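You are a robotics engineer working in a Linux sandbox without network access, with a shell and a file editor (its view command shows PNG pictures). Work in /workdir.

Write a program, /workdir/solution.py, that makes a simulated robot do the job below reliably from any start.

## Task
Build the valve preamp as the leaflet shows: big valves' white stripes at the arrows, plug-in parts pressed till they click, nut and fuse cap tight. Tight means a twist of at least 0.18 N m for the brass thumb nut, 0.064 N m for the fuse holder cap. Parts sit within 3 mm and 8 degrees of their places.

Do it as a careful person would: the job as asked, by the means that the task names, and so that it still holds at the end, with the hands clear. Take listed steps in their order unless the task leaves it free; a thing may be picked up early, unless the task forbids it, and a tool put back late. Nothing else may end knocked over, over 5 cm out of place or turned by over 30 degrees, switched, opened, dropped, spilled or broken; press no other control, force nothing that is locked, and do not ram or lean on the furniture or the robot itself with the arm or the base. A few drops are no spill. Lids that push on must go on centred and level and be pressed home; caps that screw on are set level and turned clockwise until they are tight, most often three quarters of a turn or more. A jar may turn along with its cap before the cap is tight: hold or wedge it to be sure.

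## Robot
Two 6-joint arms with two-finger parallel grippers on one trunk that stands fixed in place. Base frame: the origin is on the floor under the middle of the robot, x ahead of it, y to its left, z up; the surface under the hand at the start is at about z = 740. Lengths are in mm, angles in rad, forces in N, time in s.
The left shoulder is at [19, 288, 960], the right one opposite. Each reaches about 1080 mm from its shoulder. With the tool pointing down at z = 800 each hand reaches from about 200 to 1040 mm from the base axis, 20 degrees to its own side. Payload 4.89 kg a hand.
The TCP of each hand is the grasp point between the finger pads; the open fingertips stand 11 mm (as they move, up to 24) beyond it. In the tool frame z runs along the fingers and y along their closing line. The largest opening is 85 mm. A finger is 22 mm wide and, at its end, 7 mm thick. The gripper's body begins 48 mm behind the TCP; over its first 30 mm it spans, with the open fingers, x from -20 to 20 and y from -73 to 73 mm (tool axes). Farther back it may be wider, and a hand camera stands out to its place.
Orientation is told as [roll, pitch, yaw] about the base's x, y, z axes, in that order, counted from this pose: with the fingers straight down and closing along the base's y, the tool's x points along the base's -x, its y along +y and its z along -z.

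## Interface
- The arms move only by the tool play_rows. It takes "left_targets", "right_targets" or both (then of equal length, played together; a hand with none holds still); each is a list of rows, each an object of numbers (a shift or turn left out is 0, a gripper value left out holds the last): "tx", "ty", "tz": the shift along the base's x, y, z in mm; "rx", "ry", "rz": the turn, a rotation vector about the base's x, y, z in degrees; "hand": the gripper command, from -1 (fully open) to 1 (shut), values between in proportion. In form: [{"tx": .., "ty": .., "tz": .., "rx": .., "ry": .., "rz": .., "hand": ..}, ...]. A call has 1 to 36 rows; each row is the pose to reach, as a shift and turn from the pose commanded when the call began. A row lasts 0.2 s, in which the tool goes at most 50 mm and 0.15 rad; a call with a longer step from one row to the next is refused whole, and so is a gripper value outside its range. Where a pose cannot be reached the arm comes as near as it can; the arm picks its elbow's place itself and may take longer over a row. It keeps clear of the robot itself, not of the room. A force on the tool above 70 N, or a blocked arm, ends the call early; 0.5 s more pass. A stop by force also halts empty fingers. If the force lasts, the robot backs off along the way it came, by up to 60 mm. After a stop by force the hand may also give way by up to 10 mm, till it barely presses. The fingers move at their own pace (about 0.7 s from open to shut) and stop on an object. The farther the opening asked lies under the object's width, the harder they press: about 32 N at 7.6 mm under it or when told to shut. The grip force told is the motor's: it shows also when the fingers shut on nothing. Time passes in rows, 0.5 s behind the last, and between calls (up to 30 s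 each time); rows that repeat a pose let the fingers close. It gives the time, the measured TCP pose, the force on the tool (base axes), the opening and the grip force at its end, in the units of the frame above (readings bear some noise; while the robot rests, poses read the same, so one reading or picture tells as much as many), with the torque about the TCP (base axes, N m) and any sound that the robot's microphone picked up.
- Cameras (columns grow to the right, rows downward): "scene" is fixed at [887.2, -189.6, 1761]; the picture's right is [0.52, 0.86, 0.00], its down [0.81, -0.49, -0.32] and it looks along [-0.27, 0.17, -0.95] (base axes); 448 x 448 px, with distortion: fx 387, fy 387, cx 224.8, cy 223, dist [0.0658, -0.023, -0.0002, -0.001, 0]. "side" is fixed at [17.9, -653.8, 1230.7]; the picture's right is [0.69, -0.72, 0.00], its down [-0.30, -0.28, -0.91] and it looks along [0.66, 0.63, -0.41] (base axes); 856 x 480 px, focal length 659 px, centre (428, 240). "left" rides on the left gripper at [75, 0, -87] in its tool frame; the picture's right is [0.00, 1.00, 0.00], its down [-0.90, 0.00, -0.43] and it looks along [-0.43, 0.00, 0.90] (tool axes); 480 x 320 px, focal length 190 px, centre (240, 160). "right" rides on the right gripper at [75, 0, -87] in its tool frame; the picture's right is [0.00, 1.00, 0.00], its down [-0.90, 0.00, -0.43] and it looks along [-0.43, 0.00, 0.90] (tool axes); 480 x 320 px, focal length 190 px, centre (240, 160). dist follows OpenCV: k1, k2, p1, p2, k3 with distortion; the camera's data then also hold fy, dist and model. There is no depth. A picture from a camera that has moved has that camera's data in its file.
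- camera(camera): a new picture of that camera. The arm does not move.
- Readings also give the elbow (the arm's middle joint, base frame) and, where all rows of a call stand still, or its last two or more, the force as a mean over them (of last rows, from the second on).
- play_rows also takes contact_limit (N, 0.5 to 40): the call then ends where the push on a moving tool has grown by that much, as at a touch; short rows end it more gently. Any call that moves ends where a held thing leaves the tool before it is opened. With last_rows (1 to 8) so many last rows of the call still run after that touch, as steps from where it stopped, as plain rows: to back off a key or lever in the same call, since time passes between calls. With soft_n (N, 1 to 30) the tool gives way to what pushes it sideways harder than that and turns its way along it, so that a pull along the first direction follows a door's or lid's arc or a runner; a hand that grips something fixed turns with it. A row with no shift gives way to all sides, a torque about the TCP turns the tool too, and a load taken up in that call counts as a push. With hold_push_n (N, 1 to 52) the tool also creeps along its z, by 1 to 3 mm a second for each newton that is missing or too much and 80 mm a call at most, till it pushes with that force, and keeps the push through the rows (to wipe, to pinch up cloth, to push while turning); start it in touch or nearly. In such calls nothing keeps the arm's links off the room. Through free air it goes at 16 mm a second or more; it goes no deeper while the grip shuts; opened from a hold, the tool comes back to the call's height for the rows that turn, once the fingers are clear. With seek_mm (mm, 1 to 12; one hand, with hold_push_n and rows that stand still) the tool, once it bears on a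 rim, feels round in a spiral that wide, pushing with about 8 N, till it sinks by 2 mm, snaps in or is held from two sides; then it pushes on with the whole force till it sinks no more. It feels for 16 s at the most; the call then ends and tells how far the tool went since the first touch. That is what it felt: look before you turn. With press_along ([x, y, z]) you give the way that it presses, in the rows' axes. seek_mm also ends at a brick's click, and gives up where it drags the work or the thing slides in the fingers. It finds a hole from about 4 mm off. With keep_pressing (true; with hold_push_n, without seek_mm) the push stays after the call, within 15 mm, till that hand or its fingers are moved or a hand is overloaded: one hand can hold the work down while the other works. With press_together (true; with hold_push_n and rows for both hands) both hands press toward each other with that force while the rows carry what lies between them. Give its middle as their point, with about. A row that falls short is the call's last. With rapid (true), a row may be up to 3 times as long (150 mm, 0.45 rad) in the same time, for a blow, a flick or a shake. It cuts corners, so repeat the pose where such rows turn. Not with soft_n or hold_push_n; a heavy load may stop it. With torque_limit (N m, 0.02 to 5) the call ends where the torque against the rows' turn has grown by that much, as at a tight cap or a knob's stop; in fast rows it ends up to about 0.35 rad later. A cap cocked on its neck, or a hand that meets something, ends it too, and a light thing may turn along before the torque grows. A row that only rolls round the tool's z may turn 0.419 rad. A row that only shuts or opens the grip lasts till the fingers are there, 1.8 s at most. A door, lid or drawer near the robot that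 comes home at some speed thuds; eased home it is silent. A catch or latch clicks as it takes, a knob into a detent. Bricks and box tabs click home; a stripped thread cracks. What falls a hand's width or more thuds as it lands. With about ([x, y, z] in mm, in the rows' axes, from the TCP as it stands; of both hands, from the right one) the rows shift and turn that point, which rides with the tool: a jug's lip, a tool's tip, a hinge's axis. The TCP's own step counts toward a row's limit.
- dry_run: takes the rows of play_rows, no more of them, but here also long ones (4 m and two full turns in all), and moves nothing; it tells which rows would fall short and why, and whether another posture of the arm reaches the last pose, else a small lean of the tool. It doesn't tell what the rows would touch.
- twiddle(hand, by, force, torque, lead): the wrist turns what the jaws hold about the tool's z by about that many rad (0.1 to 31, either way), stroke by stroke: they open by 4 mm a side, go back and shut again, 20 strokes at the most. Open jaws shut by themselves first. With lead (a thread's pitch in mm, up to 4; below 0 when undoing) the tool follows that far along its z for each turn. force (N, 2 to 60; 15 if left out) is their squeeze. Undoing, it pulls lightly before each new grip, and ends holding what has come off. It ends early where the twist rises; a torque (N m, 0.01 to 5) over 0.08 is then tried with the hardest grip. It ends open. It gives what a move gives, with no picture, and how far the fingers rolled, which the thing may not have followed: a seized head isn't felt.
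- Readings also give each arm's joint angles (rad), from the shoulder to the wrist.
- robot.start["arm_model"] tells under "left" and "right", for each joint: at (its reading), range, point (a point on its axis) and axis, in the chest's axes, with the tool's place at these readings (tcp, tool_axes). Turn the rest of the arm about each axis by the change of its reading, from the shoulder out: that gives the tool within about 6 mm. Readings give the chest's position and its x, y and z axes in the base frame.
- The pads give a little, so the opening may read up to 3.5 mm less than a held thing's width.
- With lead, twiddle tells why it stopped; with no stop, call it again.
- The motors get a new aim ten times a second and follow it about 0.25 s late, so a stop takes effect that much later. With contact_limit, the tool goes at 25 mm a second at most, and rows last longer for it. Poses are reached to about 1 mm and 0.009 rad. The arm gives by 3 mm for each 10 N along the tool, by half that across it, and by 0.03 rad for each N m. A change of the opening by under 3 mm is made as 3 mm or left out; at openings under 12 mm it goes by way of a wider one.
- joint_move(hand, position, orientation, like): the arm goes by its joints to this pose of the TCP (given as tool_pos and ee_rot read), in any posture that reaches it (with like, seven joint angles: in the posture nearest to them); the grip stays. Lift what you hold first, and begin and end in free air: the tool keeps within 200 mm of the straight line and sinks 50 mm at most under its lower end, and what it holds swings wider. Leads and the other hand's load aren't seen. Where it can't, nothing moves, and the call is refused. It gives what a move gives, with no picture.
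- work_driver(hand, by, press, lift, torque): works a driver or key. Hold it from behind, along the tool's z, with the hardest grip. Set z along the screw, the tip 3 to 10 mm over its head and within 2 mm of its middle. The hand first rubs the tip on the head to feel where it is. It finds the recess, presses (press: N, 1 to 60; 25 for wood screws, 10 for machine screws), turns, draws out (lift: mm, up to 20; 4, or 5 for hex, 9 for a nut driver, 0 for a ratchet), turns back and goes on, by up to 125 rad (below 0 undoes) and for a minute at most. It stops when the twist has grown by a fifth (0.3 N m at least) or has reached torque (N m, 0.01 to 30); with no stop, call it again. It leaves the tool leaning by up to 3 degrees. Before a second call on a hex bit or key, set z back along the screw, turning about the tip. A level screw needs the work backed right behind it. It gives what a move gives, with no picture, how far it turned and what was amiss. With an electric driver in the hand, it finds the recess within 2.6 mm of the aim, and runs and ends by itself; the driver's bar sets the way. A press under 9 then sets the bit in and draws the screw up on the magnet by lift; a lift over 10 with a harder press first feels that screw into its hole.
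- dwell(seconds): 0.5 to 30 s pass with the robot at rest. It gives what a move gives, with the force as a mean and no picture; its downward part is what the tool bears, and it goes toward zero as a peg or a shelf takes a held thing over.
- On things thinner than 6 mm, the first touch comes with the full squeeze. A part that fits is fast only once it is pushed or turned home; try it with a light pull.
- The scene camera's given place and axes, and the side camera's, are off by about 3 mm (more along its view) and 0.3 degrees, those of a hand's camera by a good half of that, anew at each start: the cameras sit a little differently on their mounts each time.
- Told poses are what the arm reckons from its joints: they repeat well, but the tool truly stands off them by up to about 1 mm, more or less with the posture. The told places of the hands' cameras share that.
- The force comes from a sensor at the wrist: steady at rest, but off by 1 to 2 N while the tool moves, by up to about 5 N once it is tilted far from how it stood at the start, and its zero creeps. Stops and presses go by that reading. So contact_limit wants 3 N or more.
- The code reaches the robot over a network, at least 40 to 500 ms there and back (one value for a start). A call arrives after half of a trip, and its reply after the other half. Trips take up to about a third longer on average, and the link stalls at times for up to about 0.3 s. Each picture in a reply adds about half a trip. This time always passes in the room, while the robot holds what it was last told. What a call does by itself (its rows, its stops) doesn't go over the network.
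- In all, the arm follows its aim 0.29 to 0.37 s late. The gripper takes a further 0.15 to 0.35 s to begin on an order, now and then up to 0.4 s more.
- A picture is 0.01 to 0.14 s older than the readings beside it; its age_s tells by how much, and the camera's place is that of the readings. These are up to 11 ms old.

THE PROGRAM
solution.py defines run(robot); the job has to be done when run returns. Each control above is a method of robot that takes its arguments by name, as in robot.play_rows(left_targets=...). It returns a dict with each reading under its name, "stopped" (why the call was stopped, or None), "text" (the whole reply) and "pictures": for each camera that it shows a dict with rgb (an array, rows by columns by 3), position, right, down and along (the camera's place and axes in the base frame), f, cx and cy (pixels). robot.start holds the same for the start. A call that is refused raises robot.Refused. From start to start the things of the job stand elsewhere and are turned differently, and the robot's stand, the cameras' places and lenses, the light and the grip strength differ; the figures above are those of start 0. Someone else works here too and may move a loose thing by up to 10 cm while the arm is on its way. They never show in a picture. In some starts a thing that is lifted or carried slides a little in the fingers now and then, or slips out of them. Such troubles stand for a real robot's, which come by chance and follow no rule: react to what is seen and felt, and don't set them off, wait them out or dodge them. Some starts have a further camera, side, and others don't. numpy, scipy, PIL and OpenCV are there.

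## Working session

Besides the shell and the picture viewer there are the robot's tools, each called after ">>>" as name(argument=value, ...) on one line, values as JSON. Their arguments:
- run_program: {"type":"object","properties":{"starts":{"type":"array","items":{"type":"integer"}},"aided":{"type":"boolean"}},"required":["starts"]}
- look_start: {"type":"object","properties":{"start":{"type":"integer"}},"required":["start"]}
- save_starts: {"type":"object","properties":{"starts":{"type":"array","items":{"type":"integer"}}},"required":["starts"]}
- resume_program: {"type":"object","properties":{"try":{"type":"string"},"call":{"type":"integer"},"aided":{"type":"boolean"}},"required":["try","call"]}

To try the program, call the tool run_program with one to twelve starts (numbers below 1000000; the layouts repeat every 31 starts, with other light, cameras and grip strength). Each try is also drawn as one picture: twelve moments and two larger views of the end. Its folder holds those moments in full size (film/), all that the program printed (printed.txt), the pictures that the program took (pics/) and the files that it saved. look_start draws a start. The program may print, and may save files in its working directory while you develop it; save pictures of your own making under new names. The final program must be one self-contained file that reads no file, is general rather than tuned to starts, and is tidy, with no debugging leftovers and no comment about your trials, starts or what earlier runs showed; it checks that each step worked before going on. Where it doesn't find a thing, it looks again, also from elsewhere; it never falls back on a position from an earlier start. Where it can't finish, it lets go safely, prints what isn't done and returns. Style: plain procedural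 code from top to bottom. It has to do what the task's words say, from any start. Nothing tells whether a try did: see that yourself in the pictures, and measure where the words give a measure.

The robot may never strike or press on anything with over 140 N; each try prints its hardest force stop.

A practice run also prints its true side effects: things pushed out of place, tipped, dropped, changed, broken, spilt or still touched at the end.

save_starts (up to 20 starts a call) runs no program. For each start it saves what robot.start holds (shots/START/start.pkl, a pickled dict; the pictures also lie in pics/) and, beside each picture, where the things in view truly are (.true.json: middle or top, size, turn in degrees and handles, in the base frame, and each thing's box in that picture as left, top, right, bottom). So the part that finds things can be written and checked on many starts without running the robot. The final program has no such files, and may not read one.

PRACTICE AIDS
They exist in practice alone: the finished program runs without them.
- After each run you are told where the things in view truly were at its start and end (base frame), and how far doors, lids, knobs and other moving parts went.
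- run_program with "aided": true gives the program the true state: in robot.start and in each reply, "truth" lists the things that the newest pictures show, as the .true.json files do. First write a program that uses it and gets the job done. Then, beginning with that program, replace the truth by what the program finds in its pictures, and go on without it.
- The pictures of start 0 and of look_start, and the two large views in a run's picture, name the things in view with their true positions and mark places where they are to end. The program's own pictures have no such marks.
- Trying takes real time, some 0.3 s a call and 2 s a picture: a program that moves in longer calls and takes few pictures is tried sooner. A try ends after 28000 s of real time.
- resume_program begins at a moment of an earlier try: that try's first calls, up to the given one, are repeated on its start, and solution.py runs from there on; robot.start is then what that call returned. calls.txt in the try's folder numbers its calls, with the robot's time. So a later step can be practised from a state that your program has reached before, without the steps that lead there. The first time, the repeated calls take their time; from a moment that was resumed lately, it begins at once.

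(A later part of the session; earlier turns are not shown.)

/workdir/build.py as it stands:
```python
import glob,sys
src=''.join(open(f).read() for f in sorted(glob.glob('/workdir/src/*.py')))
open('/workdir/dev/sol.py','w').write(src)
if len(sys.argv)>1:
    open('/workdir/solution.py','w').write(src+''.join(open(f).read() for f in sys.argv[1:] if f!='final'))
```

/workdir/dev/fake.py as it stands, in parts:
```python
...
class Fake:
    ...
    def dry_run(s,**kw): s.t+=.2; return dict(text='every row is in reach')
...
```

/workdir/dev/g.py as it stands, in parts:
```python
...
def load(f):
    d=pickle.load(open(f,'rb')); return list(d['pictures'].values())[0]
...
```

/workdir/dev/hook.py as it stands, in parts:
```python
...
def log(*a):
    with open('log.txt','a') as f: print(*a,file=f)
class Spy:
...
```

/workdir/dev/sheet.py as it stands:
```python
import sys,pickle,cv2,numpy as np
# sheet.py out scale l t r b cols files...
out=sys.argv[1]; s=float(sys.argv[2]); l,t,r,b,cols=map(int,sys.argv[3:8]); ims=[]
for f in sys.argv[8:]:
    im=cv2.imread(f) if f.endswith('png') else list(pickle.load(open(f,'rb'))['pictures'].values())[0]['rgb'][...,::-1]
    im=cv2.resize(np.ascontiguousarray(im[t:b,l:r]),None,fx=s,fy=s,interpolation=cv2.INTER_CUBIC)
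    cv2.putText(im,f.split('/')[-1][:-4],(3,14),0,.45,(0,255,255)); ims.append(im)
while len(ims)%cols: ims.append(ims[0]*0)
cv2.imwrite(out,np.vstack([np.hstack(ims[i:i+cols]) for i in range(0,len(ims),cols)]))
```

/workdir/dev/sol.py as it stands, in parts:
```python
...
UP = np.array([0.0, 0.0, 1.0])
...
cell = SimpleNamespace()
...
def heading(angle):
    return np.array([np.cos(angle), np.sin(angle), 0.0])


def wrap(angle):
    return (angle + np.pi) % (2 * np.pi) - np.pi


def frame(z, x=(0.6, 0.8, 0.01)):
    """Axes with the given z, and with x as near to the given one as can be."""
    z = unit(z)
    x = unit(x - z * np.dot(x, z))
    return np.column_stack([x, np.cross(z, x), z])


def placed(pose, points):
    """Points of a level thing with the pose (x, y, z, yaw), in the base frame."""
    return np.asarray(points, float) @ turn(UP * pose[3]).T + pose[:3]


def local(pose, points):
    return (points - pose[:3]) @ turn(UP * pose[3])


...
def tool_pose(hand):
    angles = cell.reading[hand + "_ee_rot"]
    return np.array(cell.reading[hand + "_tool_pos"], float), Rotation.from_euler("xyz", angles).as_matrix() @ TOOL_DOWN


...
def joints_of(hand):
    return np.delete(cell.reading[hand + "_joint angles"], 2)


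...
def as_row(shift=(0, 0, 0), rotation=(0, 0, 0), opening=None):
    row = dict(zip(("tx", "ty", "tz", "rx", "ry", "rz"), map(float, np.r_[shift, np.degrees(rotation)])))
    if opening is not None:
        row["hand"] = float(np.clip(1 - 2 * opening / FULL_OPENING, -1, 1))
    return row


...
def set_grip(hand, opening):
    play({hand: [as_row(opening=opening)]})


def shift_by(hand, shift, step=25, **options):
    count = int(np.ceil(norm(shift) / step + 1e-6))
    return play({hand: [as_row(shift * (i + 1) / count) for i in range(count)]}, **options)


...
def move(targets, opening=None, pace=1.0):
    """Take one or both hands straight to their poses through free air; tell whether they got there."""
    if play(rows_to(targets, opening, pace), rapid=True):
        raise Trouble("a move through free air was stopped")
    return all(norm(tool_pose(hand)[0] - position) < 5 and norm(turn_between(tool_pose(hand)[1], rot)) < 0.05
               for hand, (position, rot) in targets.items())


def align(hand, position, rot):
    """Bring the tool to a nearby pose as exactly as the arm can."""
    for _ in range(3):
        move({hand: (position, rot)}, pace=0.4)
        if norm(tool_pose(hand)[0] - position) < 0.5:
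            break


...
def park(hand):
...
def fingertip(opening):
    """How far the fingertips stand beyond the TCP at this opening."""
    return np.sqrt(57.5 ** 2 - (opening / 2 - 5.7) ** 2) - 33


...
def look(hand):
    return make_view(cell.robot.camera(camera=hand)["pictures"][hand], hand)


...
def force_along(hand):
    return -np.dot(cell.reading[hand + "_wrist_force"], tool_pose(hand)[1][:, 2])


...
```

```bash
cd /workdir
grep -E '^#' runs/012_start68/log.txt | grep -v -E '^# (loose|pick_up)' | cut -c1-210 | head -120
```

```text
#### install pad bolt call 71 t 62.9
# grip pad left room 7.0 gap 7 lean 0 score 2.41 est [537.3 225.8 762.1] tilt 0.3 true [538.0, 226.0, 763.0] tilt 0 yaw -90.0 err [-0.7 -0.2 -0.9]
# close_on  left pad intool [ 0.1 -0.  17.7] [ -0.1   0.  -57.3] foot -36.9 est [537.  226.3 762.1] tilt 0.4 true [537.0, 226.0, 764.0] tilt 3 yaw -90.0 err [ 0.   0.3 -1.9] errtool [-0.2  0.2  1.9]
# chassis True [461.    6.1 797. ] -90.33
# refit found 0.62
# bring_to_site  left pad intool [-0.5 -0.1 17.5] [ -0.9  -0.5 -57.3] foot 58.2 est [504.4 106.  857.2] tilt 0.2 true [504.0, 106.0, 859.0] tilt 2 yaw -136.0 err [ 0.4  0.  -1.8] errtool [-0.4  0.2  1.8]
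# lower False left pad intool [-0.5 -0.1 17.5] [ -0.9  -0.5 -57.3] foot 1.2 est [504.3 105.9 800.2] tilt 0.2 true [504.0, 106.0, 802.0] tilt 2 yaw -136.0 err [ 0.3 -0.1 -1.8] errtool [-0.3  0.   1.8]
# looks_seated True
# done pad bolt est [504.6 105.9 799. ] tilt 0.0 true [504.0, 106.0, 799.0] tilt 0 yaw -136.0 err [ 0.6 -0.1  0. ]
#### install transformer bolt call 97 t 114.1
# grip transformer right room 7.0 gap 7 lean 0 score 1.88 est [288.8 315.8 764.2] tilt 0.0 true [290.0, 316.0, 764.0] tilt 0 yaw 162.0 err [-1.2 -0.2  0.2]
# close_on  right transformer intool [ 0.5  0.  13.1] [  0.    0.  -57.3] foot -47.8 est [288.9 315.7 764.2] tilt 0.2 true [290.0, 316.0, 764.0] tilt 0 yaw 162.0 err [-1.1 -0.3  0.2] errtool [ 1.   0.5 -0.2]
# chassis True [462.1   6.1 797. ] -90.35
# refit found 0.39
# bring_to_site  right transformer intool [-1.1 -0.8 11.8] [  4.8   0.3 -57.1] foot 58.2 est [505.7 106.  870.2] tilt 0.3 true [505.0, 106.0, 869.0] tilt 5 yaw 162.0 err [ 0.7 -0.   1.2] errtool [-0.4 -0.5 -1.2
# lower False right transformer intool [-1.1 -0.8 11.8] [  4.8   0.3 -57.1] foot 5.4 est [505.9 105.8 817.4] tilt 0.1 true [505.0, 106.0, 816.0] tilt 0 yaw 162.0 err [ 0.9 -0.2  1.4] errtool [-0.3 -0.8 -1.4]
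# looks_seated True
# done transformer bolt est [505.7 105.8 816. ] tilt 0.0 true [505.0, 106.0, 816.0] tilt 0 yaw 162.0 err [ 0.7 -0.2  0. ]
#### install disc bolt call 126 t 154.6
# grip disc left room 7.0 gap 7 lean 0 score 2.92 est [537.9 325.8 763.1] tilt 0.0 true [538.0, 326.0, 764.0] tilt 0 yaw -90.0 err [-0.1 -0.2 -0.9]
# close_on  left disc intool [-0.1 -0.  15.6] [  0.1  -0.  -57.3] foot -36.9 est [537.8 325.9 763.1] tilt 0.2 true [538.0, 326.0, 764.0] tilt 1 yaw -90.0 err [-0.2 -0.1 -0.9] errtool [0.2 0.  0.9]
# chassis True [461.    6.3 797.1] -90.31
# refit found 0.55
# bring_to_site  left disc intool [ 0.4  0.  15.5] [ -0.8  -0.2 -57.3] foot 58.0 est [505.  105.5 858. ] tilt 0.0 true [506.0, 105.0, 859.0] tilt 1 yaw -136.0 err [-1.   0.5 -1. ] errtool [1.1 0.2 1. ]
# lower False left disc intool [ 0.4  0.  15.5] [ -0.8  -0.2 -57.3] foot 36.8 est [504.7 105.9 836.8] tilt 0.0 true [505.0, 105.0, 838.0] tilt 1 yaw -136.0 err [-0.3  0.9 -1.2] errtool [0.6 0.8 1.2]
# looks_seated True
# done disc bolt est [504.5 106.1 834.1] tilt 0.0 true [505.0, 105.0, 834.0] tilt 0 yaw -135.0 err [-0.5  1.1  0.1]
#### install nut bolt call 154 t 190.8
# grip nut left room 7.0 gap 7 lean 0 score 3.14 est [376.6 299.8 755.3] tilt 0.0 true [377.0, 300.0, 755.0] tilt 0 yaw -94.0 err [-0.4 -0.2  0.3]
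# close_on  left nut intool [-0.1 -0.  19.7] [ -0.1  -0.  -57.3] foot -48.2 est [376.5 299.9 755.3] tilt 0.1 true [377.0, 300.0, 756.0] tilt 1 yaw -94.0 err [-0.5 -0.1 -0.7] errtool [0.4 0.2 0.7]
# chassis True [461.2   6.4 797.1] -90.31
# refit found 0.56
# bring_to_site  left nut intool [-0.9 -0.2 20.8] [  0.4  -0.  -57.3] foot 57.9 est [504.5 106.5 861.4] tilt 0.3 true [504.0, 107.0, 863.0] tilt 1 yaw -170.0 err [ 0.5 -0.5 -1.6] errtool [-0.7 -0.2  1.6]
# lower False left nut intool [-0.9 -0.2 20.8] [  0.4  -0.  -57.3] foot 47.1 est [504.8 106.4 850.6] tilt 0.2 true [505.0, 106.0, 852.0] tilt 1 yaw -170.0 err [-0.2  0.4 -1.4] errtool [0.3 0.2 1.4]
# chassis True [461.    6.3 797.1] -90.32
# looks_seated True
# done nut bolt est [504.5 106.  843.1] tilt 0.0 true [505.0, 106.0, 843.0] tilt 0 yaw 171.0 err [-0.5  0.   0.1]
#### install fuse fuse call 223 t 322.0
# grip fuse left room 7.0 gap 7 lean 0 score 1.54 est [321.2  97.4 765. ] tilt 0.0 true [322.0, 97.0, 765.0] tilt 0 yaw -90.0 err [-0.8  0.4  0. ]
# close_on  left fuse intool [ 0.1 -0.  30.8] [ -0.1   0.  -57.3] foot -48.0 est [321.   97.9 765. ] tilt 0.2 true [322.0, 98.0, 765.0] tilt 1 yaw -91.0 err [-1.  -0.1  0. ] errtool [ 1.   0.1 -0. ]
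# refit found 0.46
# show  left fuse intool [-0.2 -0.2 30.3] [  1.9   0.1 -57.3] foot 142.3 est [470.1   6.9 950.9] tilt 43.5 true [470.0, 7.0, 951.0] tilt 45 yaw 22.0 err [ 0.1 -0.1 -0.1] errtool [ 0.1 -0.1  0.1]
# chassis True [460.9   6.8 797.1] -90.24
# bring_to_site  left fuse intool [-0.2 -0.2 30.3] [  1.9   0.1 -57.3] foot 23.1 est [422.4 127.6 836.1] tilt 0.3 true [423.0, 127.0, 836.0] tilt 2 yaw -122.0 err [-0.6  0.6  0.1] errtool [ 0.8  0.4 -0.1]
# lower False left fuse intool [-0.2 -0.2 30.3] [  1.9   0.1 -57.3] foot 0.6 est [421.7 126.9 813.6] tilt 0.3 true [422.0, 127.0, 813.0] tilt 2 yaw -121.0 err [-0.3 -0.1  0.6] errtool [ 0.3 -0.2 -0.6]
# looks_seated True
# done fuse fuse est [421.4 126.9 813.1] tilt 0.0 true [422.0, 127.0, 813.0] tilt 0 yaw -121.0 err [-0.6 -0.1  0.1]
#### install cap fuse call 262 t 375.2
# grip cap left room 7.0 gap 7 lean 0 score 2.42 est [281.   49.4 761.1] tilt 0.0 true [281.0, 50.0, 761.0] tilt 0 yaw -73.0 err [ 0.  -0.6  0.1]
# close_on  left cap intool [-0.5 -0.  21. ] [  0.3  -0.  -57.3] foot -47.9 est [281.   49.5 761.1] tilt 0.0 true [281.0, 49.0, 761.0] tilt 0 yaw -73.0 err [-0.   0.5  0.1] errtool [-0.1  0.5 -0.1]
# chassis True [461.2   6.7 797.1] -90.28
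# refit found 0.40
# bring_to_site  left cap intool [-2.   0.4 22.2] [ -1.7   0.3 -57.3] foot 23.2 est [422.6 126.8 832.2] tilt 0.1 true [421.0, 126.0, 834.0] tilt 2 yaw -103.0 err [ 1.6  0.8 -1.8] errtool [-1.2  1.2  1.8]
# lower False left cap intool [-2.   0.4 22.2] [ -1.7   0.3 -57.3] foot 15.4 est [422.4 126.9 824.4] tilt 0.3 true [421.0, 126.0, 825.0] tilt 0 yaw -102.0 err [ 1.4  0.9 -0.6] errtool [-1.1  1.2  0.6]
# chassis True [460.5   6.6 797.1] -90.05
# looks_seated True
# done cap fuse est [420.6 126.6 821.1] tilt 0.0 true [421.0, 127.0, 821.0] tilt 0 yaw -99.0 err [-0.4 -0.4  0.1]
#### install rectifier rect call 298 t 495.4
# grip rectifier right room 7.0 gap 7 lean 7 score 1.44 est [ 615.8 -278.   760. ] tilt 97.5 true [614.0, -278.0, 762.0] tilt 97 yaw -123.0 err [ 1.8  0.  -2. ]
# close_on  right rectifier intool [-30.7   0.   15.2] [-57.3   0.   -0.2] foot -30.2 est [ 615.8 -278.1  760. ] tilt 97.5 true [614.0, -278.0, 762.0] tilt 96 yaw -123.0 err [ 1.8 -0.1 -2. ] errtool [-2.   0.2 
# refit found 0.42
# show  right rectifier intool [-30.4   0.2  13.4] [-57.3   0.2  -0.7] foot 165.9 est [448.5 -10.  937.3] tilt 119.4 true [449.0, -10.0, 938.0] tilt 119 yaw 103.0 err [-0.5 -0.  -0.7] errtool [-0.7 -0.   0.5]
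# close_on  right rectifier intool [-30.4   0.2  13.4] [-57.3   0.2  -0.7] foot 117.4 est [469.3   6.2 951.2] tilt 44.9 true [469.0, 5.0, 950.0] tilt 44 yaw 71.0 err [0.3 1.2 1.2] errtool [-1.7 -0.3 -0. ]
# close_on  left rectifier intool [ 0.1 -0.  53.3] [ -0.   -0.  -57.3] foot 117.6 est [469.4   6.4 951.4] tilt 44.9 true [469.0, 5.0, 950.0] tilt 44 yaw 71.0 err [0.4 1.4 1.4] errtool [-0.   0.4 -2. ]
# hand_over  left rectifier intool [ 0.1 -0.  53.3] [ -0.   -0.  -57.3] foot 117.4 est [469.1   6.3 951.2] tilt 44.9 true [469.0, 5.0, 950.0] tilt 44 yaw 71.0 err [0.1 1.3 1.2] errtool [ 0.   0.1 -1.8]
# refit found 0.51
# stripe contrast 0.52
# show  left rectifier intool [ 0.4  0.  53.1] [ -0.9   0.1 -57.3] foot 117.1 est [470.2   6.2 950.7] tilt 45.2 true [470.0, 5.0, 949.0] tilt 45 yaw -49.0 err [0.2 1.2 1.7] errtool [ 0.4  0.1 -2.1] estyaw -64.0
# chassis True [460.3   6.7 797.1] -90.17
# bring_to_site  left rectifier intool [ 0.4  0.  53.1] [ -0.9   0.1 -57.3] foot 15.8 est [505.2  26.3 864.8] tilt 0.2 true [505.0, 26.0, 863.0] tilt 0 yaw -93.0 err [0.2 0.3 1.8] errtool [-0.3 -0.3 -1.8] estya
# lower False left rectifier intool [ 0.4  0.  53.1] [ -0.9   0.1 -57.3] foot 4.2 est [505.6  25.9 853.2] tilt 0.2 true [506.0, 26.0, 851.0] tilt 0 yaw -93.0 err [-0.4 -0.1  2.2] errtool [ 0.   0.4 -2.2] estyaw
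# push True left rectifier intool [ 0.4  0.  53.1] [ -0.9   0.1 -57.3] foot 2.9 est [505.8  26.1 851.9] tilt 0.2 true [506.0, 26.0, 850.0] tilt 0 yaw -93.0 err [-0.2  0.1  1.9] errtool [-0.2  0.1 -1.9] estyaw -
# looks_seated True
# done rectifier rect est [505.4  26.5 850.1] tilt 0.0 true [506.0, 26.0, 850.0] tilt 0 yaw -93.0 err [-0.6  0.5  0.1]
#### install output out1 call 357 t 582.8
# grip output right room 3.2 gap 7 lean 12 score 1.39 est [ 480.9 -217.4  761.5] tilt 92.7 true [479.0, -216.0, 764.0] tilt 91 yaw 20.0 err [ 1.9 -1.4 -2.5]
# close_on  right output intool [-24.1   0.   19. ] [-57.3   0.   -0.1] foot -33.3 est [ 480.6 -217.5  761.6] tilt 92.7 true [480.0, -216.0, 764.0] tilt 91 yaw 19.0 err [ 0.6 -1.5 -2.4] errtool [-1.7  0.5  2.3]
# refit found 0.41
# show  right output intool [-22.2  -0.6  17.1] [-57.3  -0.3  -0.8] foot 194.4 est [ 454.5   17.  1014.5] tilt 59.1 true [454.0, 16.0, 1015.0] tilt 58 yaw -132.0 err [ 0.5  1.  -0.5] errtool [ 0.1 -0.6  1.1]
# close_on  right output intool [-22.2  -0.6  17.1] [-57.3  -0.3  -0.8] foot 174.3 est [ 470.4    6.4 1003. ] tilt 45.3 true [470.0, 6.0, 1003.0] tilt 45 yaw -163.0 err [ 0.4  0.4 -0. ] errtool [-0.3 -0.4  0.3]
# close_on  left output intool [-0.  -0.  42.8] [  0.    0.  -57.3] foot 174.3 est [ 470.6    6.5 1003. ] tilt 45.3 true [470.0, 6.0, 1003.0] tilt 45 yaw -163.0 err [ 0.6  0.5 -0. ] errtool [ 0.4  0.6 -0.3]
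# hand_over  left output intool [-0.  -0.  42.8] [  0.    0.  -57.3] foot 174.2 est [ 470.9    6.3 1002.8] tilt 45.3 true [470.0, 6.0, 1003.0] tilt 45 yaw -163.0 err [ 0.9  0.3 -0.2] errtool [ 0.3  0.9 -0. ]
# refit found 0.59
# stripe contrast 0.76
# show  left output intool [-0.5 -0.2 41.3] [ -0.5   0.4 -57.3] foot 173.4 est [ 469.2    8.  1002.4] tilt 44.8 true [469.0, 6.0, 1001.0] tilt 45 yaw 60.0 err [0.2 2.  1.4] errtool [-0.1 -0.5 -2.4] estyaw 74.2 
# chassis True [460.3   6.3 797.1] -90.14
# bring_to_site  left output intool [-0.5 -0.2 41.3] [ -0.5   0.4 -57.3] foot 16.7 est [505.1 -38.6 858.7] tilt 0.2 true [505.0, -39.0, 856.0] tilt 0 yaw -90.0 err [0.1 0.4 2.7] errtool [-0.   0.4 -2.7] estyaw 
# lower False left output intool [-0.5 -0.2 41.3] [ -0.5   0.4 -57.3] foot 4.5 est [505.5 -38.8 846.5] tilt 0.2 true [505.0, -39.0, 844.0] tilt 0 yaw -90.0 err [0.5 0.2 2.5] errtool [-0.5  0.4 -2.5] estyaw -90.
# push True left output intool [-0.5 -0.2 41.3] [ -0.5   0.4 -57.3] foot 2.9 est [505.9 -38.9 844.9] tilt 0.6 true [506.0, -39.0, 843.0] tilt 0 yaw -90.0 err [-0.1  0.1  1.9] errtool [ 0.1  0.1 -1.9] estyaw -89
# looks_seated True
# done output out1 est [505.1 -38.8 843.1] tilt 0.0 true [505.0, -39.0, 843.0] tilt 0 yaw -90.0 err [0.1 0.2 0.1]
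#### install output out2 call 420 t 673.8
# grip output right room 7.0 gap 7 lean 13 score 1.43 est [ 584.5 -354.6  761.1] tilt 94.6 true [582.0, -354.0, 764.0] tilt 94 yaw 59.0 err [ 2.5 -0.6 -2.9]
# close_on  right output intool [-1.1  0.  19.9] [-57.3  -0.   -0.1] foot -32.2 est [ 584.3 -354.9  761.2] tilt 94.6 true [582.0, -353.0, 764.0] tilt 94 yaw 60.0 err [ 2.3 -1.9 -2.8] errtool [-3.2  0.1  2.6]
# refit found 0.34
# show  right output intool [ 1.3  0.2 17.3] [-57.3  -0.2   0.1] foot 229.7 est [ 471.2    5.3 1004.2] tilt 120.0 true [471.0, 5.0, 1004.0] tilt 120 yaw -31.0 err [0.2 0.3 0.2] errtool [ 0.4 -0.1  0.1]
# close_on  right output intool [ 1.3  0.2 17.3] [-57.3  -0.2   0.1] foot 172.9 est [ 470.5    6.2 1001.8] tilt 45.0 true [471.0, 6.0, 1001.0] tilt 44 yaw 176.0 err [-0.5  0.2  0.8] errtool [-0.7  0.5 -0.4]
# close_on  left output intool [ 0.2 -0.  43.1] [  0.    0.  -57.3] foot 172.9 est [ 470.3    6.2 1001.8] tilt 45.0 true [471.0, 6.0, 1001.0] tilt 44 yaw 176.0 err [-0.7  0.2  0.8] errtool [-0.4 -0.7 -0.7]
# hand_over  left output intool [ 0.2 -0.  43.1] [  0.    0.  -57.3] foot 172.7 est [ 470.5    6.1 1001.6] tilt 45.0 true [471.0, 6.0, 1001.0] tilt 44 yaw 176.0 err [-0.5  0.1  0.6] errtool [-0.3 -0.5 -0.5]
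# refit found 0.58
# stripe contrast 0.43
# show  left output intool [ 0.6  0.1 41.6] [ -0.6   0.  -57.3] foot 174.9 est [ 470.4    7.4 1003.6] tilt 45.2 true [470.0, 6.0, 1002.0] tilt 45 yaw 30.0 err [0.4 1.4 1.6] errtool [ 0.4 -0.2 -2.2] estyaw 51.5 
# chassis True [459.9   6.3 797.1] -90.20
# bring_to_site  left output intool [ 0.6  0.1 41.6] [ -0.6   0.  -57.3] foot 16.5 est [ 504.2 -102.3  858.5] tilt 0.0 true [504.0, -103.0, 856.0] tilt 0 yaw -92.0 err [0.2 0.7 2.5] errtool [-0.3  0.7 -2.5] est
# lower False left output intool [ 0.6  0.1 41.6] [ -0.6   0.  -57.3] foot 4.5 est [ 504.7 -101.8  846.5] tilt 0.0 true [505.0, -102.0, 844.0] tilt 0 yaw -92.0 err [-0.3  0.2  2.5] errtool [ 0.2  0.2 -2.5] esty
# push True left output intool [ 0.6  0.1 41.6] [ -0.6   0.  -57.3] foot 3.1 est [ 505.2 -101.7  845.1] tilt 0.2 true [505.0, -102.0, 843.0] tilt 0 yaw -92.0 err [0.2 0.3 2.1] errtool [-0.2  0.3 -2.1] estyaw -9
# looks_seated True
# done output out2 est [ 504.5 -101.8  843.1] tilt 0.0 true [505.0, -102.0, 843.0] tilt 0 yaw -92.0 err [-0.5  0.2  0.1]
#### install capacitor filter1 call 484 t 767.4
# grip capacitor left room 7.0 gap 7 lean 0 score 2.25 est [335.2  55.5 771.2] tilt 0.0 true [335.0, 55.0, 771.0] tilt 0 yaw -30.0 err [0.2 0.5 0.2]
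# close_on  left capacitor intool [-0.4  0.  28.4] [  0.2  -0.  -57.3] foot -47.8 est [335.3  55.3 771.2] tilt 0.0 true [335.0, 55.0, 771.0] tilt 0 yaw -30.0 err [0.3 0.3 0.2] errtool [-0.4  0.2 -0.2]
# refit found 0.59
# show  left capacitor intool [-0.3 -0.1 26.8] [  0.4   0.  -57.3] foot 190.7 est [ 470.     7.8 1003.3] tilt 44.7 true [470.0, 7.0, 1002.0] tilt 45 yaw 90.0 err [0.  0.8 1.3] errtool [ 0.3  0.2 -1.5]
# chassis True [460.5   6.5 797.1] -90.12
# bring_to_site  left capacitor intool [-0.3 -0.1 26.8] [  0.4   0.  -57.3] foot 16.0 est [425.9  74.3 835. ] tilt 0.1 true [426.0, 74.0, 833.0] tilt 0 yaw -75.0 err [-0.1  0.3  2. ] errtool [ 0.3  0.2 -2. ]
# lower False left capacitor intool [-0.3 -0.1 26.8] [  0.4   0.  -57.3] foot 3.1 est [425.9  74.4 822.1] tilt 0.2 true [426.0, 74.0, 820.0] tilt 0 yaw -75.0 err [-0.1  0.4  2.1] errtool [ 0.3  0.3 -2.1]
# push True left capacitor intool [-0.3 -0.1 26.8] [  0.4   0.  -57.3] foot 1.2 est [426.2  74.7 820.2] tilt 0.3 true [426.0, 74.0, 819.0] tilt 0 yaw -75.0 err [0.2 0.7 1.2] errtool [ 0.2  0.7 -1.2]
# looks_seated True
# done capacitor filter1 est [425.7  74.6 819.1] tilt 0.0 true [426.0, 74.0, 819.0] tilt 0 yaw -75.0 err [-0.3  0.6  0.1]
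#### install capacitor filter2 call 522 t 823.8
```

View /workdir/runs/012_start68/film.png

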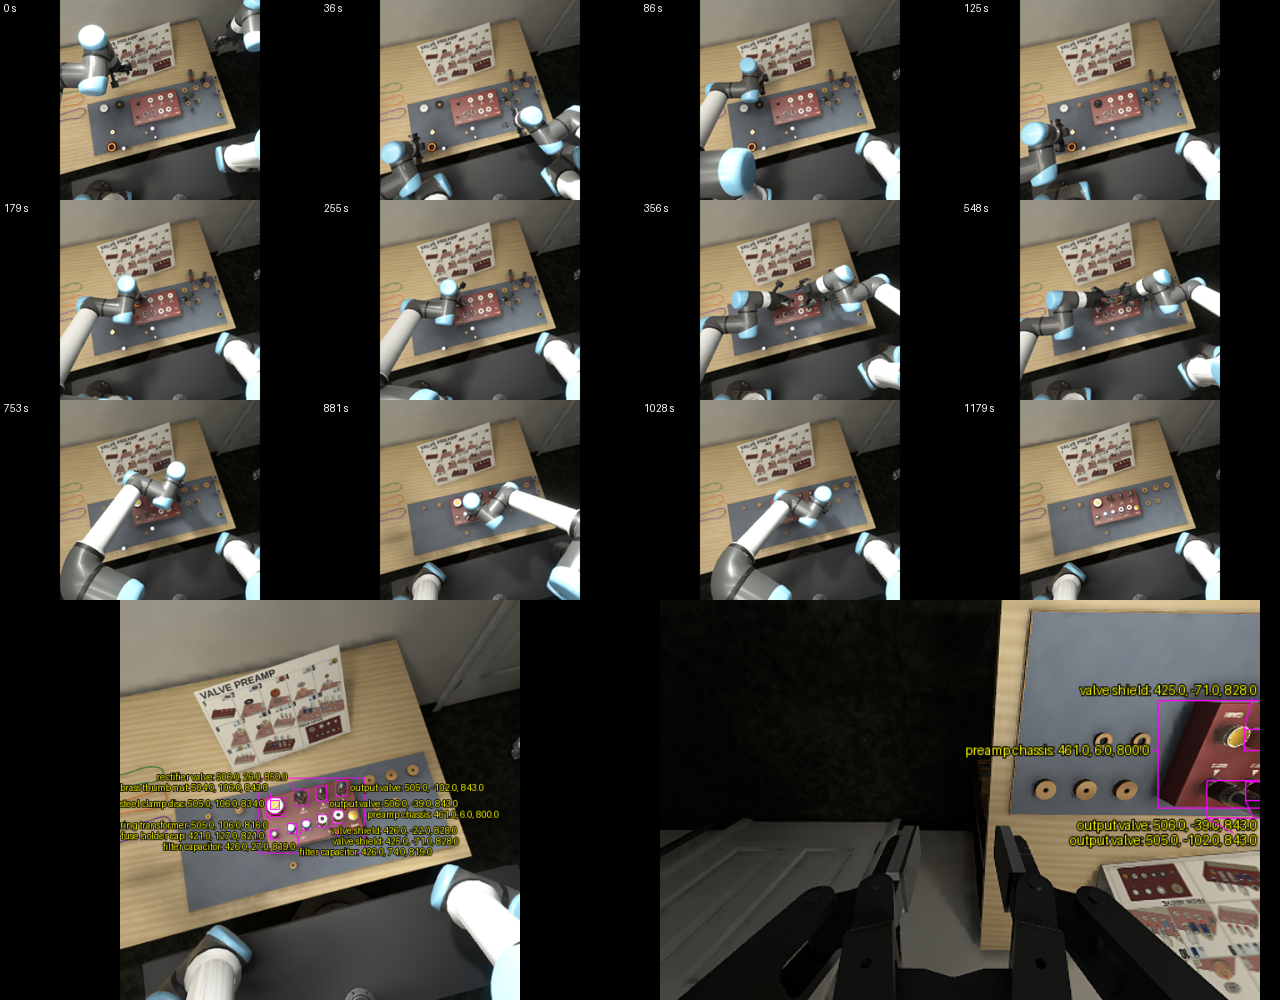

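```bash
cd /workdir && awk '/#### install knob/{f=1} /#### install shield/{f=0} f' runs/012_start62/log.txt | grep -v -E "camera|travel/move|park/move" | grep -v -E "^      . .*w 85" | cut -c1-200 | head -40; echo; grep -B2 -A12 "TROUBLE" runs/012_start64/log.txt | cut -c1-420 | grep -E "dry_run|TROUBLE"
```

```text
#### install knob gain call 687 t 1291.4
# loose 3 missed []
695 dry_run g/plan_grip/can_reach  t None real 2067  ['every row is in reach']
# grip knob left room 7.0 gap 7 lean 13 score 2.23 est [444.2  27.1 753.6] tilt 86.5
      l [459.1, 41.3, 809.4] [-0.207, 0.065, 0.139] F [-0.1, -0.7, 0.4] T [0.08, -0.03, -0.02] w 43.2 0.0
698  g/close_on/shift_by {'contact_limit': 6} t 1308.5 real 2074 STOP stopped in row 2 (left hand): the force on the tool changed by as much as was asked 
      l [458.9, 34.0, 776.8] [-0.206, 0.065, 0.138] F [0.3, -0.9, 1.6] T [0.13, 0.04, -0.03] w 43.2 0.1
699  g/close_on/shift_by {'contact_limit': 6} t 1309.9 real 2078 STOP stopped in row 1 (left hand): the force on the tool changed by as much as was asked 
      l [458.8, 34.0, 776.8] [-0.206, 0.065, 0.138] F [0.4, -0.7, 1.1] T [0.08, -0.04, -0.03] w 43.2 0.1
700  g/close_on/set_grip  t 1311.2 real 2081  
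      l [458.8, 34.1, 776.8] [-0.207, 0.065, 0.138] F [0.3, -0.7, 0.8] T [0.11, -0.03, -0.04] w 43.2 0.1
701  g/close_on/shift_by  t 1312.9 real 2084  
      l [459.9, 44.9, 825.6] [-0.207, 0.065, 0.138] F [-0.2, -0.7, 0.2] T [0.09, -0.04, -0.04] w 43.2 0.1
#! TROUBLE in close_on the knob was not gripped
#### install knob gain call 701 t 1312.9
      l [541.0, -14.3, 849.4] [0.0, 0.003, -1.426] F [-0.4, -0.3, 0.1] T [0.0, -0.06, -0.03] w 84.8 0.0
      l [362.5, -40.2, 850.4] [-0.002, -0.007, -1.433] F [0.0, -0.4, 0.4] T [0.03, -0.01, -0.03] w 84.8 0.2
      l [441.2, 46.8, 850.3] [-0.002, 0.002, -1.424] F [0.0, -0.5, 0.3] T [0.05, 0.0, -0.02] w 84.8 0.1
# loose 3 missed []
708 dry_run g/plan_grip/can_reach  t None real 2095  ['every row is in reach']
# grip knob left room 7.0 gap 7 lean 13 score 2.27 est [444.   27.2 753.6] tilt 86.3
      l [459.5, 41.4, 809.8] [-0.204, 0.063, 0.119] F [0.0, -0.5, 0.5] T [0.06, -0.01, -0.02] w 42.9 0.2
711  g/close_on/shift_by {'contact_limit': 6} t 1328.1 real 2102 STOP stopped in row 2 (left hand): the force on the tool changed by as much as was asked 
      l [457.9, 33.8, 776.7] [-0.202, 0.061, 0.117] F [-0.2, -0.3, 1.0] T [0.04, -0.06, -0.01] w 42.9 0.1
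712  g/close_on/shift_by {'contact_limit': 6} t 1329.4 real 2105 STOP stopped in row 1 (left hand): the force on the tool changed by as much as was asked 
      l [457.9, 33.8, 776.7] [-0.202, 0.061, 0.117] F [0.5, -0.8, 2.2] T [0.11, 0.04, -0.04] w 42.9 0.0
713  g/close_on/set_grip  t 1330.7 real 2108  
      l [457.9, 33.8, 776.7] [-0.204, 0.061, 0.117] F [0.2, -0.7, 1.5] T [0.08, 0.0, -0.02] w 42.9 0.1
714  g/close_on/shift_by  t 1332.3 real 2111  
      l [460.2, 45.0, 825.3] [-0.204, 0.061, 0.117] F [0.2, -0.4, 0.7] T [0.05, 0.01, -0.06] w 42.9 0.2
#! TROUBLE in close_on the knob was not gripped
#### install knob gain call 714 t 1332.3
      l [539.9, -17.3, 849.9] [-0.005, 0.005, -1.449] F [-0.1, 0.0, -0.1] T [-0.03, -0.01, -0.03] w 84.8 0.0
      l [361.1, -37.6, 850.0] [0.003, 0.002, -1.445] F [0.0, -0.3, 0.1] T [0.04, -0.01, -0.02] w 84.8 0.0
      l [441.8, 46.7, 850.2] [0.0, -0.002, -1.454] F [-0.2, -0.3, 0.5] T [0.01, -0.03, -0.02] w 84.8 0.1
# loose 3 missed []
721 dry_run g/plan_grip/can_reach  t None real 2123  ['every row is in reach']
# grip knob left room 7.0 gap 7 lean 13 score 2.38 est [443.9  27.3 754. ] tilt 86.2
      l [459.2, 41.6, 810.3] [-0.213, 0.07, 0.133] F [0.1, -1.0, 0.5] T [0.13, 0.0, -0.04] w 42.9 0.0
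724  g/close_on/shift_by {'contact_limit': 6} t 1347.9 real 2130 STOP stopped in row 2 (left hand): the force on the tool changed by as much as was asked 

420 dry_run bring_to_site/choose_yaw/can_reach  t None real 1337  ['left hand would fall short: row 7, 8, 9 (row 7: joint 6 at its end (1 is at the shoulder); short by 13.0 mm and 2.723 rad; another posture of the arm reaches the last pose)']
421 dry_run bring_to_site/choose_yaw/can_reach  t None real 1338  ['left hand would fall short: row 8, 9 (row 8: joint 6 at its end (1 is at the shoulder); short by 13.0 mm and 2.758 rad; another posture of the arm reaches the last pose)']
#! TROUBLE in bring_to_site the place of the output is out of reach
496 dry_run bring_to_site/choose_yaw/can_reach  t None real 1516  ['left hand would fall short: row 8, 9 (row 8: joint 6 at its end (1 is at the shoulder); short by 16.0 mm and 2.932 rad; another posture of the arm reaches the last pose)']
497 dry_run bring_to_site/choose_yaw/can_reach  t None real 1517  ['left hand would fall short: row 7, 8, 9 (row 7: joint 6 at its end (1 is at the shoulder); short by 16.0 mm and 2.88 rad; another posture of the arm reaches the last pose)']
#! TROUBLE in bring_to_site the place of the output is out of reach
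```

```bash
cd /workdir && awk '/#### install capacitor/{f=1} /#### install small/{f=0} f' runs/012_start63/log.txt | grep -E "^#|close_on|STOP" | cut -c1-200 | head -50
```

```text
#### install capacitor filter1 call 503 t 914.6
# loose 7 missed []
# grip capacitor left room 7.0 gap 7 lean 0 score 2.23 est [340.1 196.9 771.1] tilt 0.1 true [340.0, 196.0, 771.0] tilt 0 yaw -105.0 err [0.1 0.9 0.1]
513  g/close_on/shift_by {'contact_limit': 6} t 930.2 real 1519  
514  g/close_on/set_grip  t 931.8 real 1521  
# close_on  left capacitor intool [-0.   0.  28.8] [  0.2   0.  -57.3] foot -47.9 est [340.1 196.8 771.1] tilt 0.2 true [340.0, 197.0, 771.0] tilt 0 yaw -105.0 err [ 0.1 -0.2  0.1] errtool [-0.  -0.2 
# pick_up  left capacitor intool [-0.   0.  28.8] [  0.2   0.  -57.3] foot 11.6 est [340.  196.8 830.6] tilt 0.2 true [340.0, 197.0, 831.0] tilt 0 yaw -105.0 err [ 0.  -0.2 -0.4] errtool [ 0.1 -0.1  0
# refit found 0.67
# show  left capacitor intool [ 0.5 -0.  28.3] [  0.1   0.1 -57.3] foot 189.4 est [ 470.6  -60.4 1002. ] tilt 45.0 true [471.0, -61.0, 1002.0] tilt 45 yaw 0.0 err [-0.4  0.6 -0. ] errtool [-0.6 -0.  -
# chassis True [465.3 -58.9 797. ] -89.95
# bring_to_site  left capacitor intool [ 0.5 -0.  28.3] [  0.1   0.1 -57.3] foot 16.1 est [430.1   8.8 835.1] tilt 0.1 true [430.0, 9.0, 835.0] tilt 0 yaw -164.0 err [ 0.1 -0.2  0.1] errtool [-0.2 -0.
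533  g/lower/shift_by {'contact_limit': 4} t 967.8 real 1567 STOP stopped in row 1 (left hand): the force on the tool changed by as much as was asked 
534  g/lower/shift_by {'contact_limit': 4} t 969.2 real 1571 STOP stopped in row 1 (left hand): the force on the tool changed by as much as was asked 
535  g/lower/shift_by {'contact_limit': 4} t 970.6 real 1574 STOP stopped in row 1 (left hand): the force on the tool changed by as much as was asked 
# lower False left capacitor intool [ 0.5 -0.  28.3] [  0.1   0.1 -57.3] foot 2.0 est [430.4   8.5 821. ] tilt 0.1 true [431.0, 8.0, 820.0] tilt 0 yaw -164.0 err [-0.6  0.5  1. ] errtool [ 0.8  0.1 -1
# push True left capacitor intool [ 0.5 -0.  28.3] [  0.1   0.1 -57.3] foot 0.2 est [430.2   8.3 819.2] tilt 0.1 true [430.0, 8.0, 819.0] tilt 0 yaw -164.0 err [0.2 0.3 0.2] errtool [-0.   0.4 -0.2]
# looks_seated True
# done capacitor filter1 est [430.3   9.  819. ] tilt 0.0 true [430.0, 8.0, 819.0] tilt 0 yaw -164.0 err [0.3 1.  0. ]
#### install capacitor filter2 call 540 t 978.1
# loose 6 missed []
# grip capacitor left room 7.0 gap 7 lean 1 score 2.62 est [634.8 271.4 751.1] tilt 89.5 true [635.0, 271.0, 752.0] tilt 90 yaw 88.0 err [-0.2  0.4 -0.9]
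550  g/close_on/shift_by {'contact_limit': 6} t 993.9 real 1607  
551  g/close_on/set_grip  t 995.7 real 1608  
552  g/close_on/set_grip  t 997.5 real 1610  
553  g/close_on/shift_by  t 999.1 real 1611  
#! TROUBLE in close_on the capacitor was not gripped
#### install capacitor filter2 call 553 t 999.1
# loose 6 missed []
#! TROUBLE in pick_up the capacitor has moved
#### install capacitor filter2 call 559 t 1006.4
# loose 6 missed []
# grip capacitor left room 7.0 gap 7 lean 2 score 2.58 est [718.4 282.3 751.6] tilt 88.3 true [719.0, 282.0, 753.0] tilt 90 yaw 123.0 err [-0.6  0.3 -1.4]
573  g/close_on/shift_by {'contact_limit': 6} t 1027.7 real 1639  
574  g/close_on/set_grip  t 1029.5 real 1641  
# close_on  left capacitor intool [12.2 -0.  15.3] [57.3 -0.  -0.1] foot -46.1 est [718.  283.  751.6] tilt 88.3 true [718.0, 283.0, 752.0] tilt 90 yaw 121.0 err [-0.   0.  -0.4] errtool [-0.   0.   0
# pick_up  left capacitor intool [12.2 -0.  15.3] [57.3 -0.  -0.1] foot 13.7 est [718.4 282.8 811.4] tilt 88.3 true [718.0, 283.0, 812.0] tilt 90 yaw 121.0 err [ 0.4 -0.2 -0.6] errtool [-0.2 -0.4  0.6
# refit found 0.67
# show  left capacitor intool [13.   0.  14.9] [57.2 -0.   3.3] foot 201.4 est [ 478.6  -67.4 1008.5] tilt 62.6 true [479.0, -67.0, 1009.0] tilt 119 yaw -125.0 err [-0.4 -0.4 -0.5] errtool [-0.3  0.2 
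591  g/close_on/shift_by {'contact_limit': 6} t 1060.4 real 1681  
592  g/close_on/set_grip  t 1062.2 real 1683  
# close_on  left capacitor intool [13.   0.  14.9] [57.2 -0.   3.3] foot 190.1 est [ 470.5  -60.3 1002.7] tilt 45.0 true [471.0, -60.0, 1003.0] tilt 137 yaw -151.0 err [-0.5 -0.3 -0.3] errtool [-0.   
# close_on  right capacitor intool [ 0.7  0.  28.4] [ -0.1   0.  -57.3] foot 190.1 est [ 470.5  -60.4 1002.7] tilt 45.0 true [471.0, -60.0, 1003.0] tilt 137 yaw -151.0 err [-0.5 -0.4 -0.3] errtool [ 0
# hand_over  right capacitor intool [ 0.7  0.  28.4] [ -0.1   0.  -57.3] foot 189.9 est [ 470.8  -60.4 1002.4] tilt 44.9 true [471.0, -60.0, 1003.0] tilt 137 yaw -151.0 err [-0.2 -0.4 -0.6] errtool [0
# refit found 0.56
# show  right capacitor intool [ 0.  -0.1 29.5] [ -2.2   0.3 -57.3] foot 189.3 est [ 469.7  -59.9 1001.4] tilt 46.5 true [470.0, -61.0, 1002.0] tilt 134 yaw -6.0 err [-0.3  1.1 -0.6] errtool [ 0.1 -0.
# chassis True [464.7 -60.4 797. ] -90.15
# bring_to_site  right capacitor intool [ 0.  -0.1 29.5] [ -2.2   0.3 -57.3] foot 16.1 est [429.4 -39.4 835.1] tilt 0.1 true [429.0, -40.0, 836.0] tilt 180 yaw 67.0 err [ 0.4  0.6 -0.9] errtool [0.4 0
# lower False right capacitor intool [ 0.  -0.1 29.5] [ -2.2   0.3 -57.3] foot -0.6 est [430.1 -39.  818.4] tilt 0.2 true [430.0, -39.0, 819.0] tilt 180 yaw 67.0 err [ 0.1 -0.  -0.6] errtool [-0.   0.
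# push False right capacitor intool [ 0.  -0.1 29.5] [ -2.2   0.3 -57.3] foot -1.0 est [430.4 -38.9 818. ] tilt 0.2 true [430.0, -39.0, 819.0] tilt 180 yaw 67.0 err [ 0.4  0.1 -1. ] errtool [-0.1  0.4
# push False right capacitor intool [ 0.  -0.1 29.5] [ -2.2   0.3 -57.3] foot -4.8 est [430.6 -38.7 814.2] tilt 0.3 true [430.0, -39.0, 819.0] tilt 180 yaw 67.0 err [ 0.6  0.3 -4.8] errtool [0.2 0.6 4
```

```bash
cd /workdir && awk '/#### install capacitor filter2 call 540/{f=1} /call 553/{f=0} f' runs/012_start63/log.txt | tail -16 | cut -c1-170; ls runs/012_start62/v069* ; python3 dev/sheet.py tmp/a.png 1.4 40 0 440 300 2 runs/012_start62/v069{0,2,4,7}.pkl; python3 - <<'E'
import pickle,glob
for f in sorted(glob.glob('/workdir/runs/012_start63/v05[45]*.pkl')):
    d=pickle.load(open(f,'rb')); print(f[-8:],d['who'][-2:],[t['centre'] for t in d['truth'] if 'capac' in t['name']])
E
```

```text
546 camera left look_around/look_at_table/look
# loose 6 missed []
547 dry_run g/plan_grip/can_reach  t None real 1602  ['every row is in reach']
# grip capacitor left room 7.0 gap 7 lean 1 score 2.62 est [634.8 271.4 751.1] tilt 89.5 true [635.0, 271.0, 752.0] tilt 90 yaw 88.0 err [-0.2  0.4 -0.9]
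548  pick_up/travel/move  t 990.7 real 1604  
      l [647.4, 271.1, 808.0] [0.0, 0.012, -0.047] F [0.4, 0.3, 0.3] T [0.01, 0.06, 0.03] w 38.1 0.1
549 camera left pick_up/look_at_table/look
550  g/close_on/shift_by {'contact_limit': 6} t 993.9 real 1607  
      l [646.6, 270.3, 766.4] [0.0, 0.012, -0.049] F [0.7, -0.2, 0.6] T [0.06, 0.1, 0.02] w 38.1 0.0
551  g/close_on/set_grip  t 995.7 real 1608  
      l [646.5, 270.3, 766.4] [0.0, 0.012, -0.049] F [0.8, -0.1, 0.8] T [0.05, 0.12, 0.03] w 0.0 21.6
552  g/close_on/set_grip  t 997.5 real 1610  
      l [646.5, 270.3, 766.4] [0.0, 0.012, -0.049] F [0.5, -0.3, 0.6] T [0.08, 0.09, 0.03] w 38.9 0.1
553  g/close_on/shift_by  t 999.1 real 1611  
      l [646.8, 270.5, 816.5] [0.0, 0.012, -0.049] F [0.3, -0.7, -0.3] T [0.12, 0.05, 0.0] w 38.9 0.1
#! TROUBLE in close_on the capacitor was not gripped
runs/012_start62/v0690.pkl
runs/012_start62/v0692.pkl
runs/012_start62/v0694.pkl
runs/012_start62/v0697.pkl
0540.pkl ['looks_seated', 'look'] [[635.0, 271.0, 752.0], [430.0, 8.0, 819.0]]
0542.pkl ['look_at_table', 'look'] [[635.0, 271.0, 752.0], [430.0, 8.0, 819.0]]
0544.pkl ['look_at_table', 'look'] [[635.0, 271.0, 752.0], [430.0, 8.0, 819.0]]
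0546.pkl ['look_at_table', 'look'] [[635.0, 271.0, 752.0], [430.0, 8.0, 819.0]]
0549.pkl ['look_at_table', 'look'] [[635.0, 271.0, 752.0], [430.0, 8.0, 819.0]]
0555.pkl ['look_at_table', 'look'] [[719.0, 282.0, 753.0], [430.0, 8.0, 819.0]]
0557.pkl ['look_at_table', 'look'] [[719.0, 282.0, 753.0], [430.0, 8.0, 819.0]]
0559.pkl ['look_at_table', 'look'] [[719.0, 282.0, 753.0], [430.0, 8.0, 819.0]]
```

View /workdir/tmp/a.png

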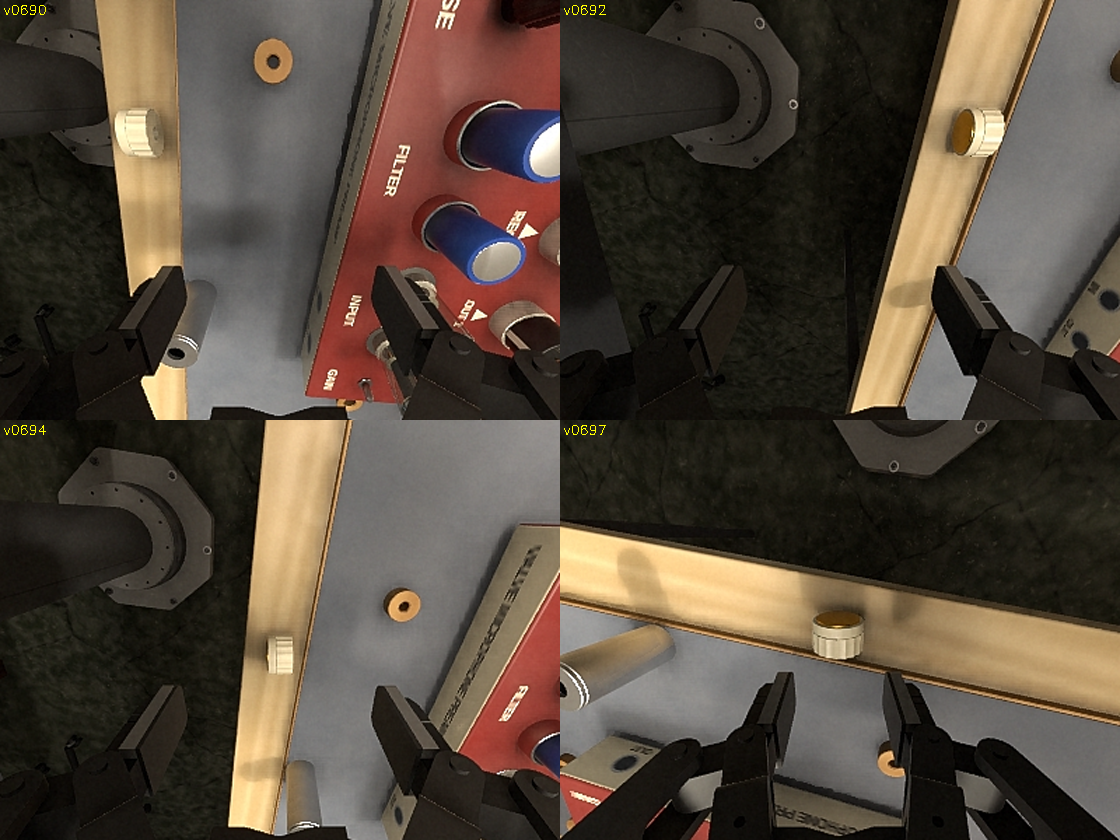

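```bash
cd /workdir && cat > dev/x9.py <<'E'
def run(robot):
    b=_pk.load(open('/workdir/runs/010_start62/bench.pkl','rb'))
    vars(cell).update(robot=Spy(robot), reading=robot.start, arms=robot.start["arm_model"], dice=np.random.default_rng(1), grey={}, loose=[], seated=[], held={}, last_seen={},**b)
    park('right'); rot=frame(-UP,heading(cell.mat[3]))
    move({'left':(placed(cell.mat,[-140,-120,120]),rot)},0); set_grip('left',0)
    out=[]
    for v in (-140,-150,-154,-158,-162,-166,-170,-174,-185):
        align('left',placed(cell.mat,[-140,v,40]),rot)
        shift_by('left',-UP*30,step=1,contact_limit=4)
        p=tool_pose('left')[0]; out.append((round(local(cell.mat,p)[1],1),round(p[2]-fingertip(0),1),round(force_along('left'),1)))
        shift_by('left',UP*20)
    print(out)
    move({'left':(placed(cell.mat,[-140,-120,200]),rot)})
    log(np.degrees(joints_of('left')))
    for sg in (1,-1):
        for ang in (170,200,240):
            rows=[as_row(rotation=UP*sg*np.radians(ang)*(i+1)/8) for i in range(8)]
            log(sg,ang,'cont',robot.dry_run(left_targets=rows)['text'])
            rows=[as_row(rotation=UP*wrap(sg*np.radians(ang)*(i+1)/8)) for i in range(8)]
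            log(sg,ang,'wrap',robot.dry_run(left_targets=rows)['text'])
    for v,x in ((-100,1),(-220,-1)):
        move({'left':(placed(cell.mat,[-140,v+75*x,70]),frame(-UP,-x*heading(cell.mat[3]+np.pi/2)))},85); look('left')
E
python3 build.py dev/hook.py dev/x9.py
```

```text
(no output)
```

>>> run_program(starts=[62], aided=true)

```text
start 62: the program ran to its end; ended at 99 s after 52 calls; force stops 0; side effects: none; picture: runs/013_start62/film.png
truly, at the start (base frame, mm): preamp chassis middle [664.0, -10.0, 800.0], turned -89.0 degrees; rubber transformer pad middle [736.0, 211.0, 763.0], turned -89.0 degrees; ring transformer middle [533.0, 215.0, 764.0], turned 138.0 degrees; steel clamp disc middle [734.0, 311.0, 764.0], turned -89.0 degrees; cartridge fuse middle [523.0, 78.0, 765.0], turned -89.0 degrees; brass thumb nut middle [626.0, 276.0, 755.0], turned -175.0 degrees; rectifier valve middle [758.0, -327.0, 768.0], turned 98.0 degrees; output valve middle [665.0, -201.0, 764.0], turned 70.0 degrees; output valve middle [671.0, -373.0, 764.0], turned -178.0 degrees; small input valve middle [596.0, -230.0, 759.0], turned 140.0 degrees; valve shield middle [483.0, -103.0, 780.0], turned -92.0 degrees; small input valve middle [615.0, -264.0, 777.0], turned -12.0 degrees; valve shield middle [494.0, -335.0, 780.0], turned 23.0 degrees; filter capacitor middle [463.0, 254.0, 771.0], turned 168.0 degrees; filter capacitor middle [526.0, 364.0, 771.0], turned 98.0 degrees; fuse holder cap middle [545.0, -31.0, 761.0], turned -64.0 degrees
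truly, at the end (base frame, mm): preamp chassis middle [664.0, -10.0, 800.0], turned -89.0 degrees; rubber transformer pad middle [736.0, 211.0, 763.0], turned -89.0 degrees; ring transformer middle [533.0, 215.0, 764.0], turned 138.0 degrees; steel clamp disc middle [734.0, 311.0, 764.0], turned -89.0 degrees; cartridge fuse middle [523.0, 78.0, 765.0], turned -89.0 degrees; brass thumb nut middle [626.0, 276.0, 755.0], turned -175.0 degrees; rectifier valve middle [758.0, -327.0, 768.0], turned 98.0 degrees; output valve middle [665.0, -201.0, 764.0], turned 70.0 degrees; output valve middle [671.0, -373.0, 764.0], turned -178.0 degrees; small input valve middle [596.0, -230.0, 759.0], turned 140.0 degrees; valve shield middle [483.0, -103.0, 780.0], turned -92.0 degrees; small input valve middle [615.0, -264.0, 777.0], turned -12.0 degrees; valve shield middle [494.0, -335.0, 780.0], turned 23.0 degrees; filter capacitor middle [463.0, 254.0, 771.0], turned 168.0 degrees; filter capacitor middle [526.0, 364.0, 771.0], turned 98.0 degrees; fuse holder cap middle [545.0, -31.0, 761.0], turned -64.0 degrees
[(np.float64(-139.6), np.float64(748.7), np.float64(0.5)), (np.float64(-149.5), np.float64(748.7), np.float64(1.3)), (np.float64(-153.9), np.float64(748.8), np.float64(0.7)), (np.float64(-158.4), np.float64(748.9), np.float64(0.9)), (np.float64(-161.4), np.float64(748.8), np.float64(0.8)), (np.float64(-165.5), np.float64(748.6), np.float64(0.9)), (np.float64(-169.7), np.float64(748.5), np.float64(0.7)), (np.float64(-173.9), np.float64(742.8), np.float64(0.2)), (np.float64(-185.3), np.float64(739.7), np.float64(1.1))]
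```

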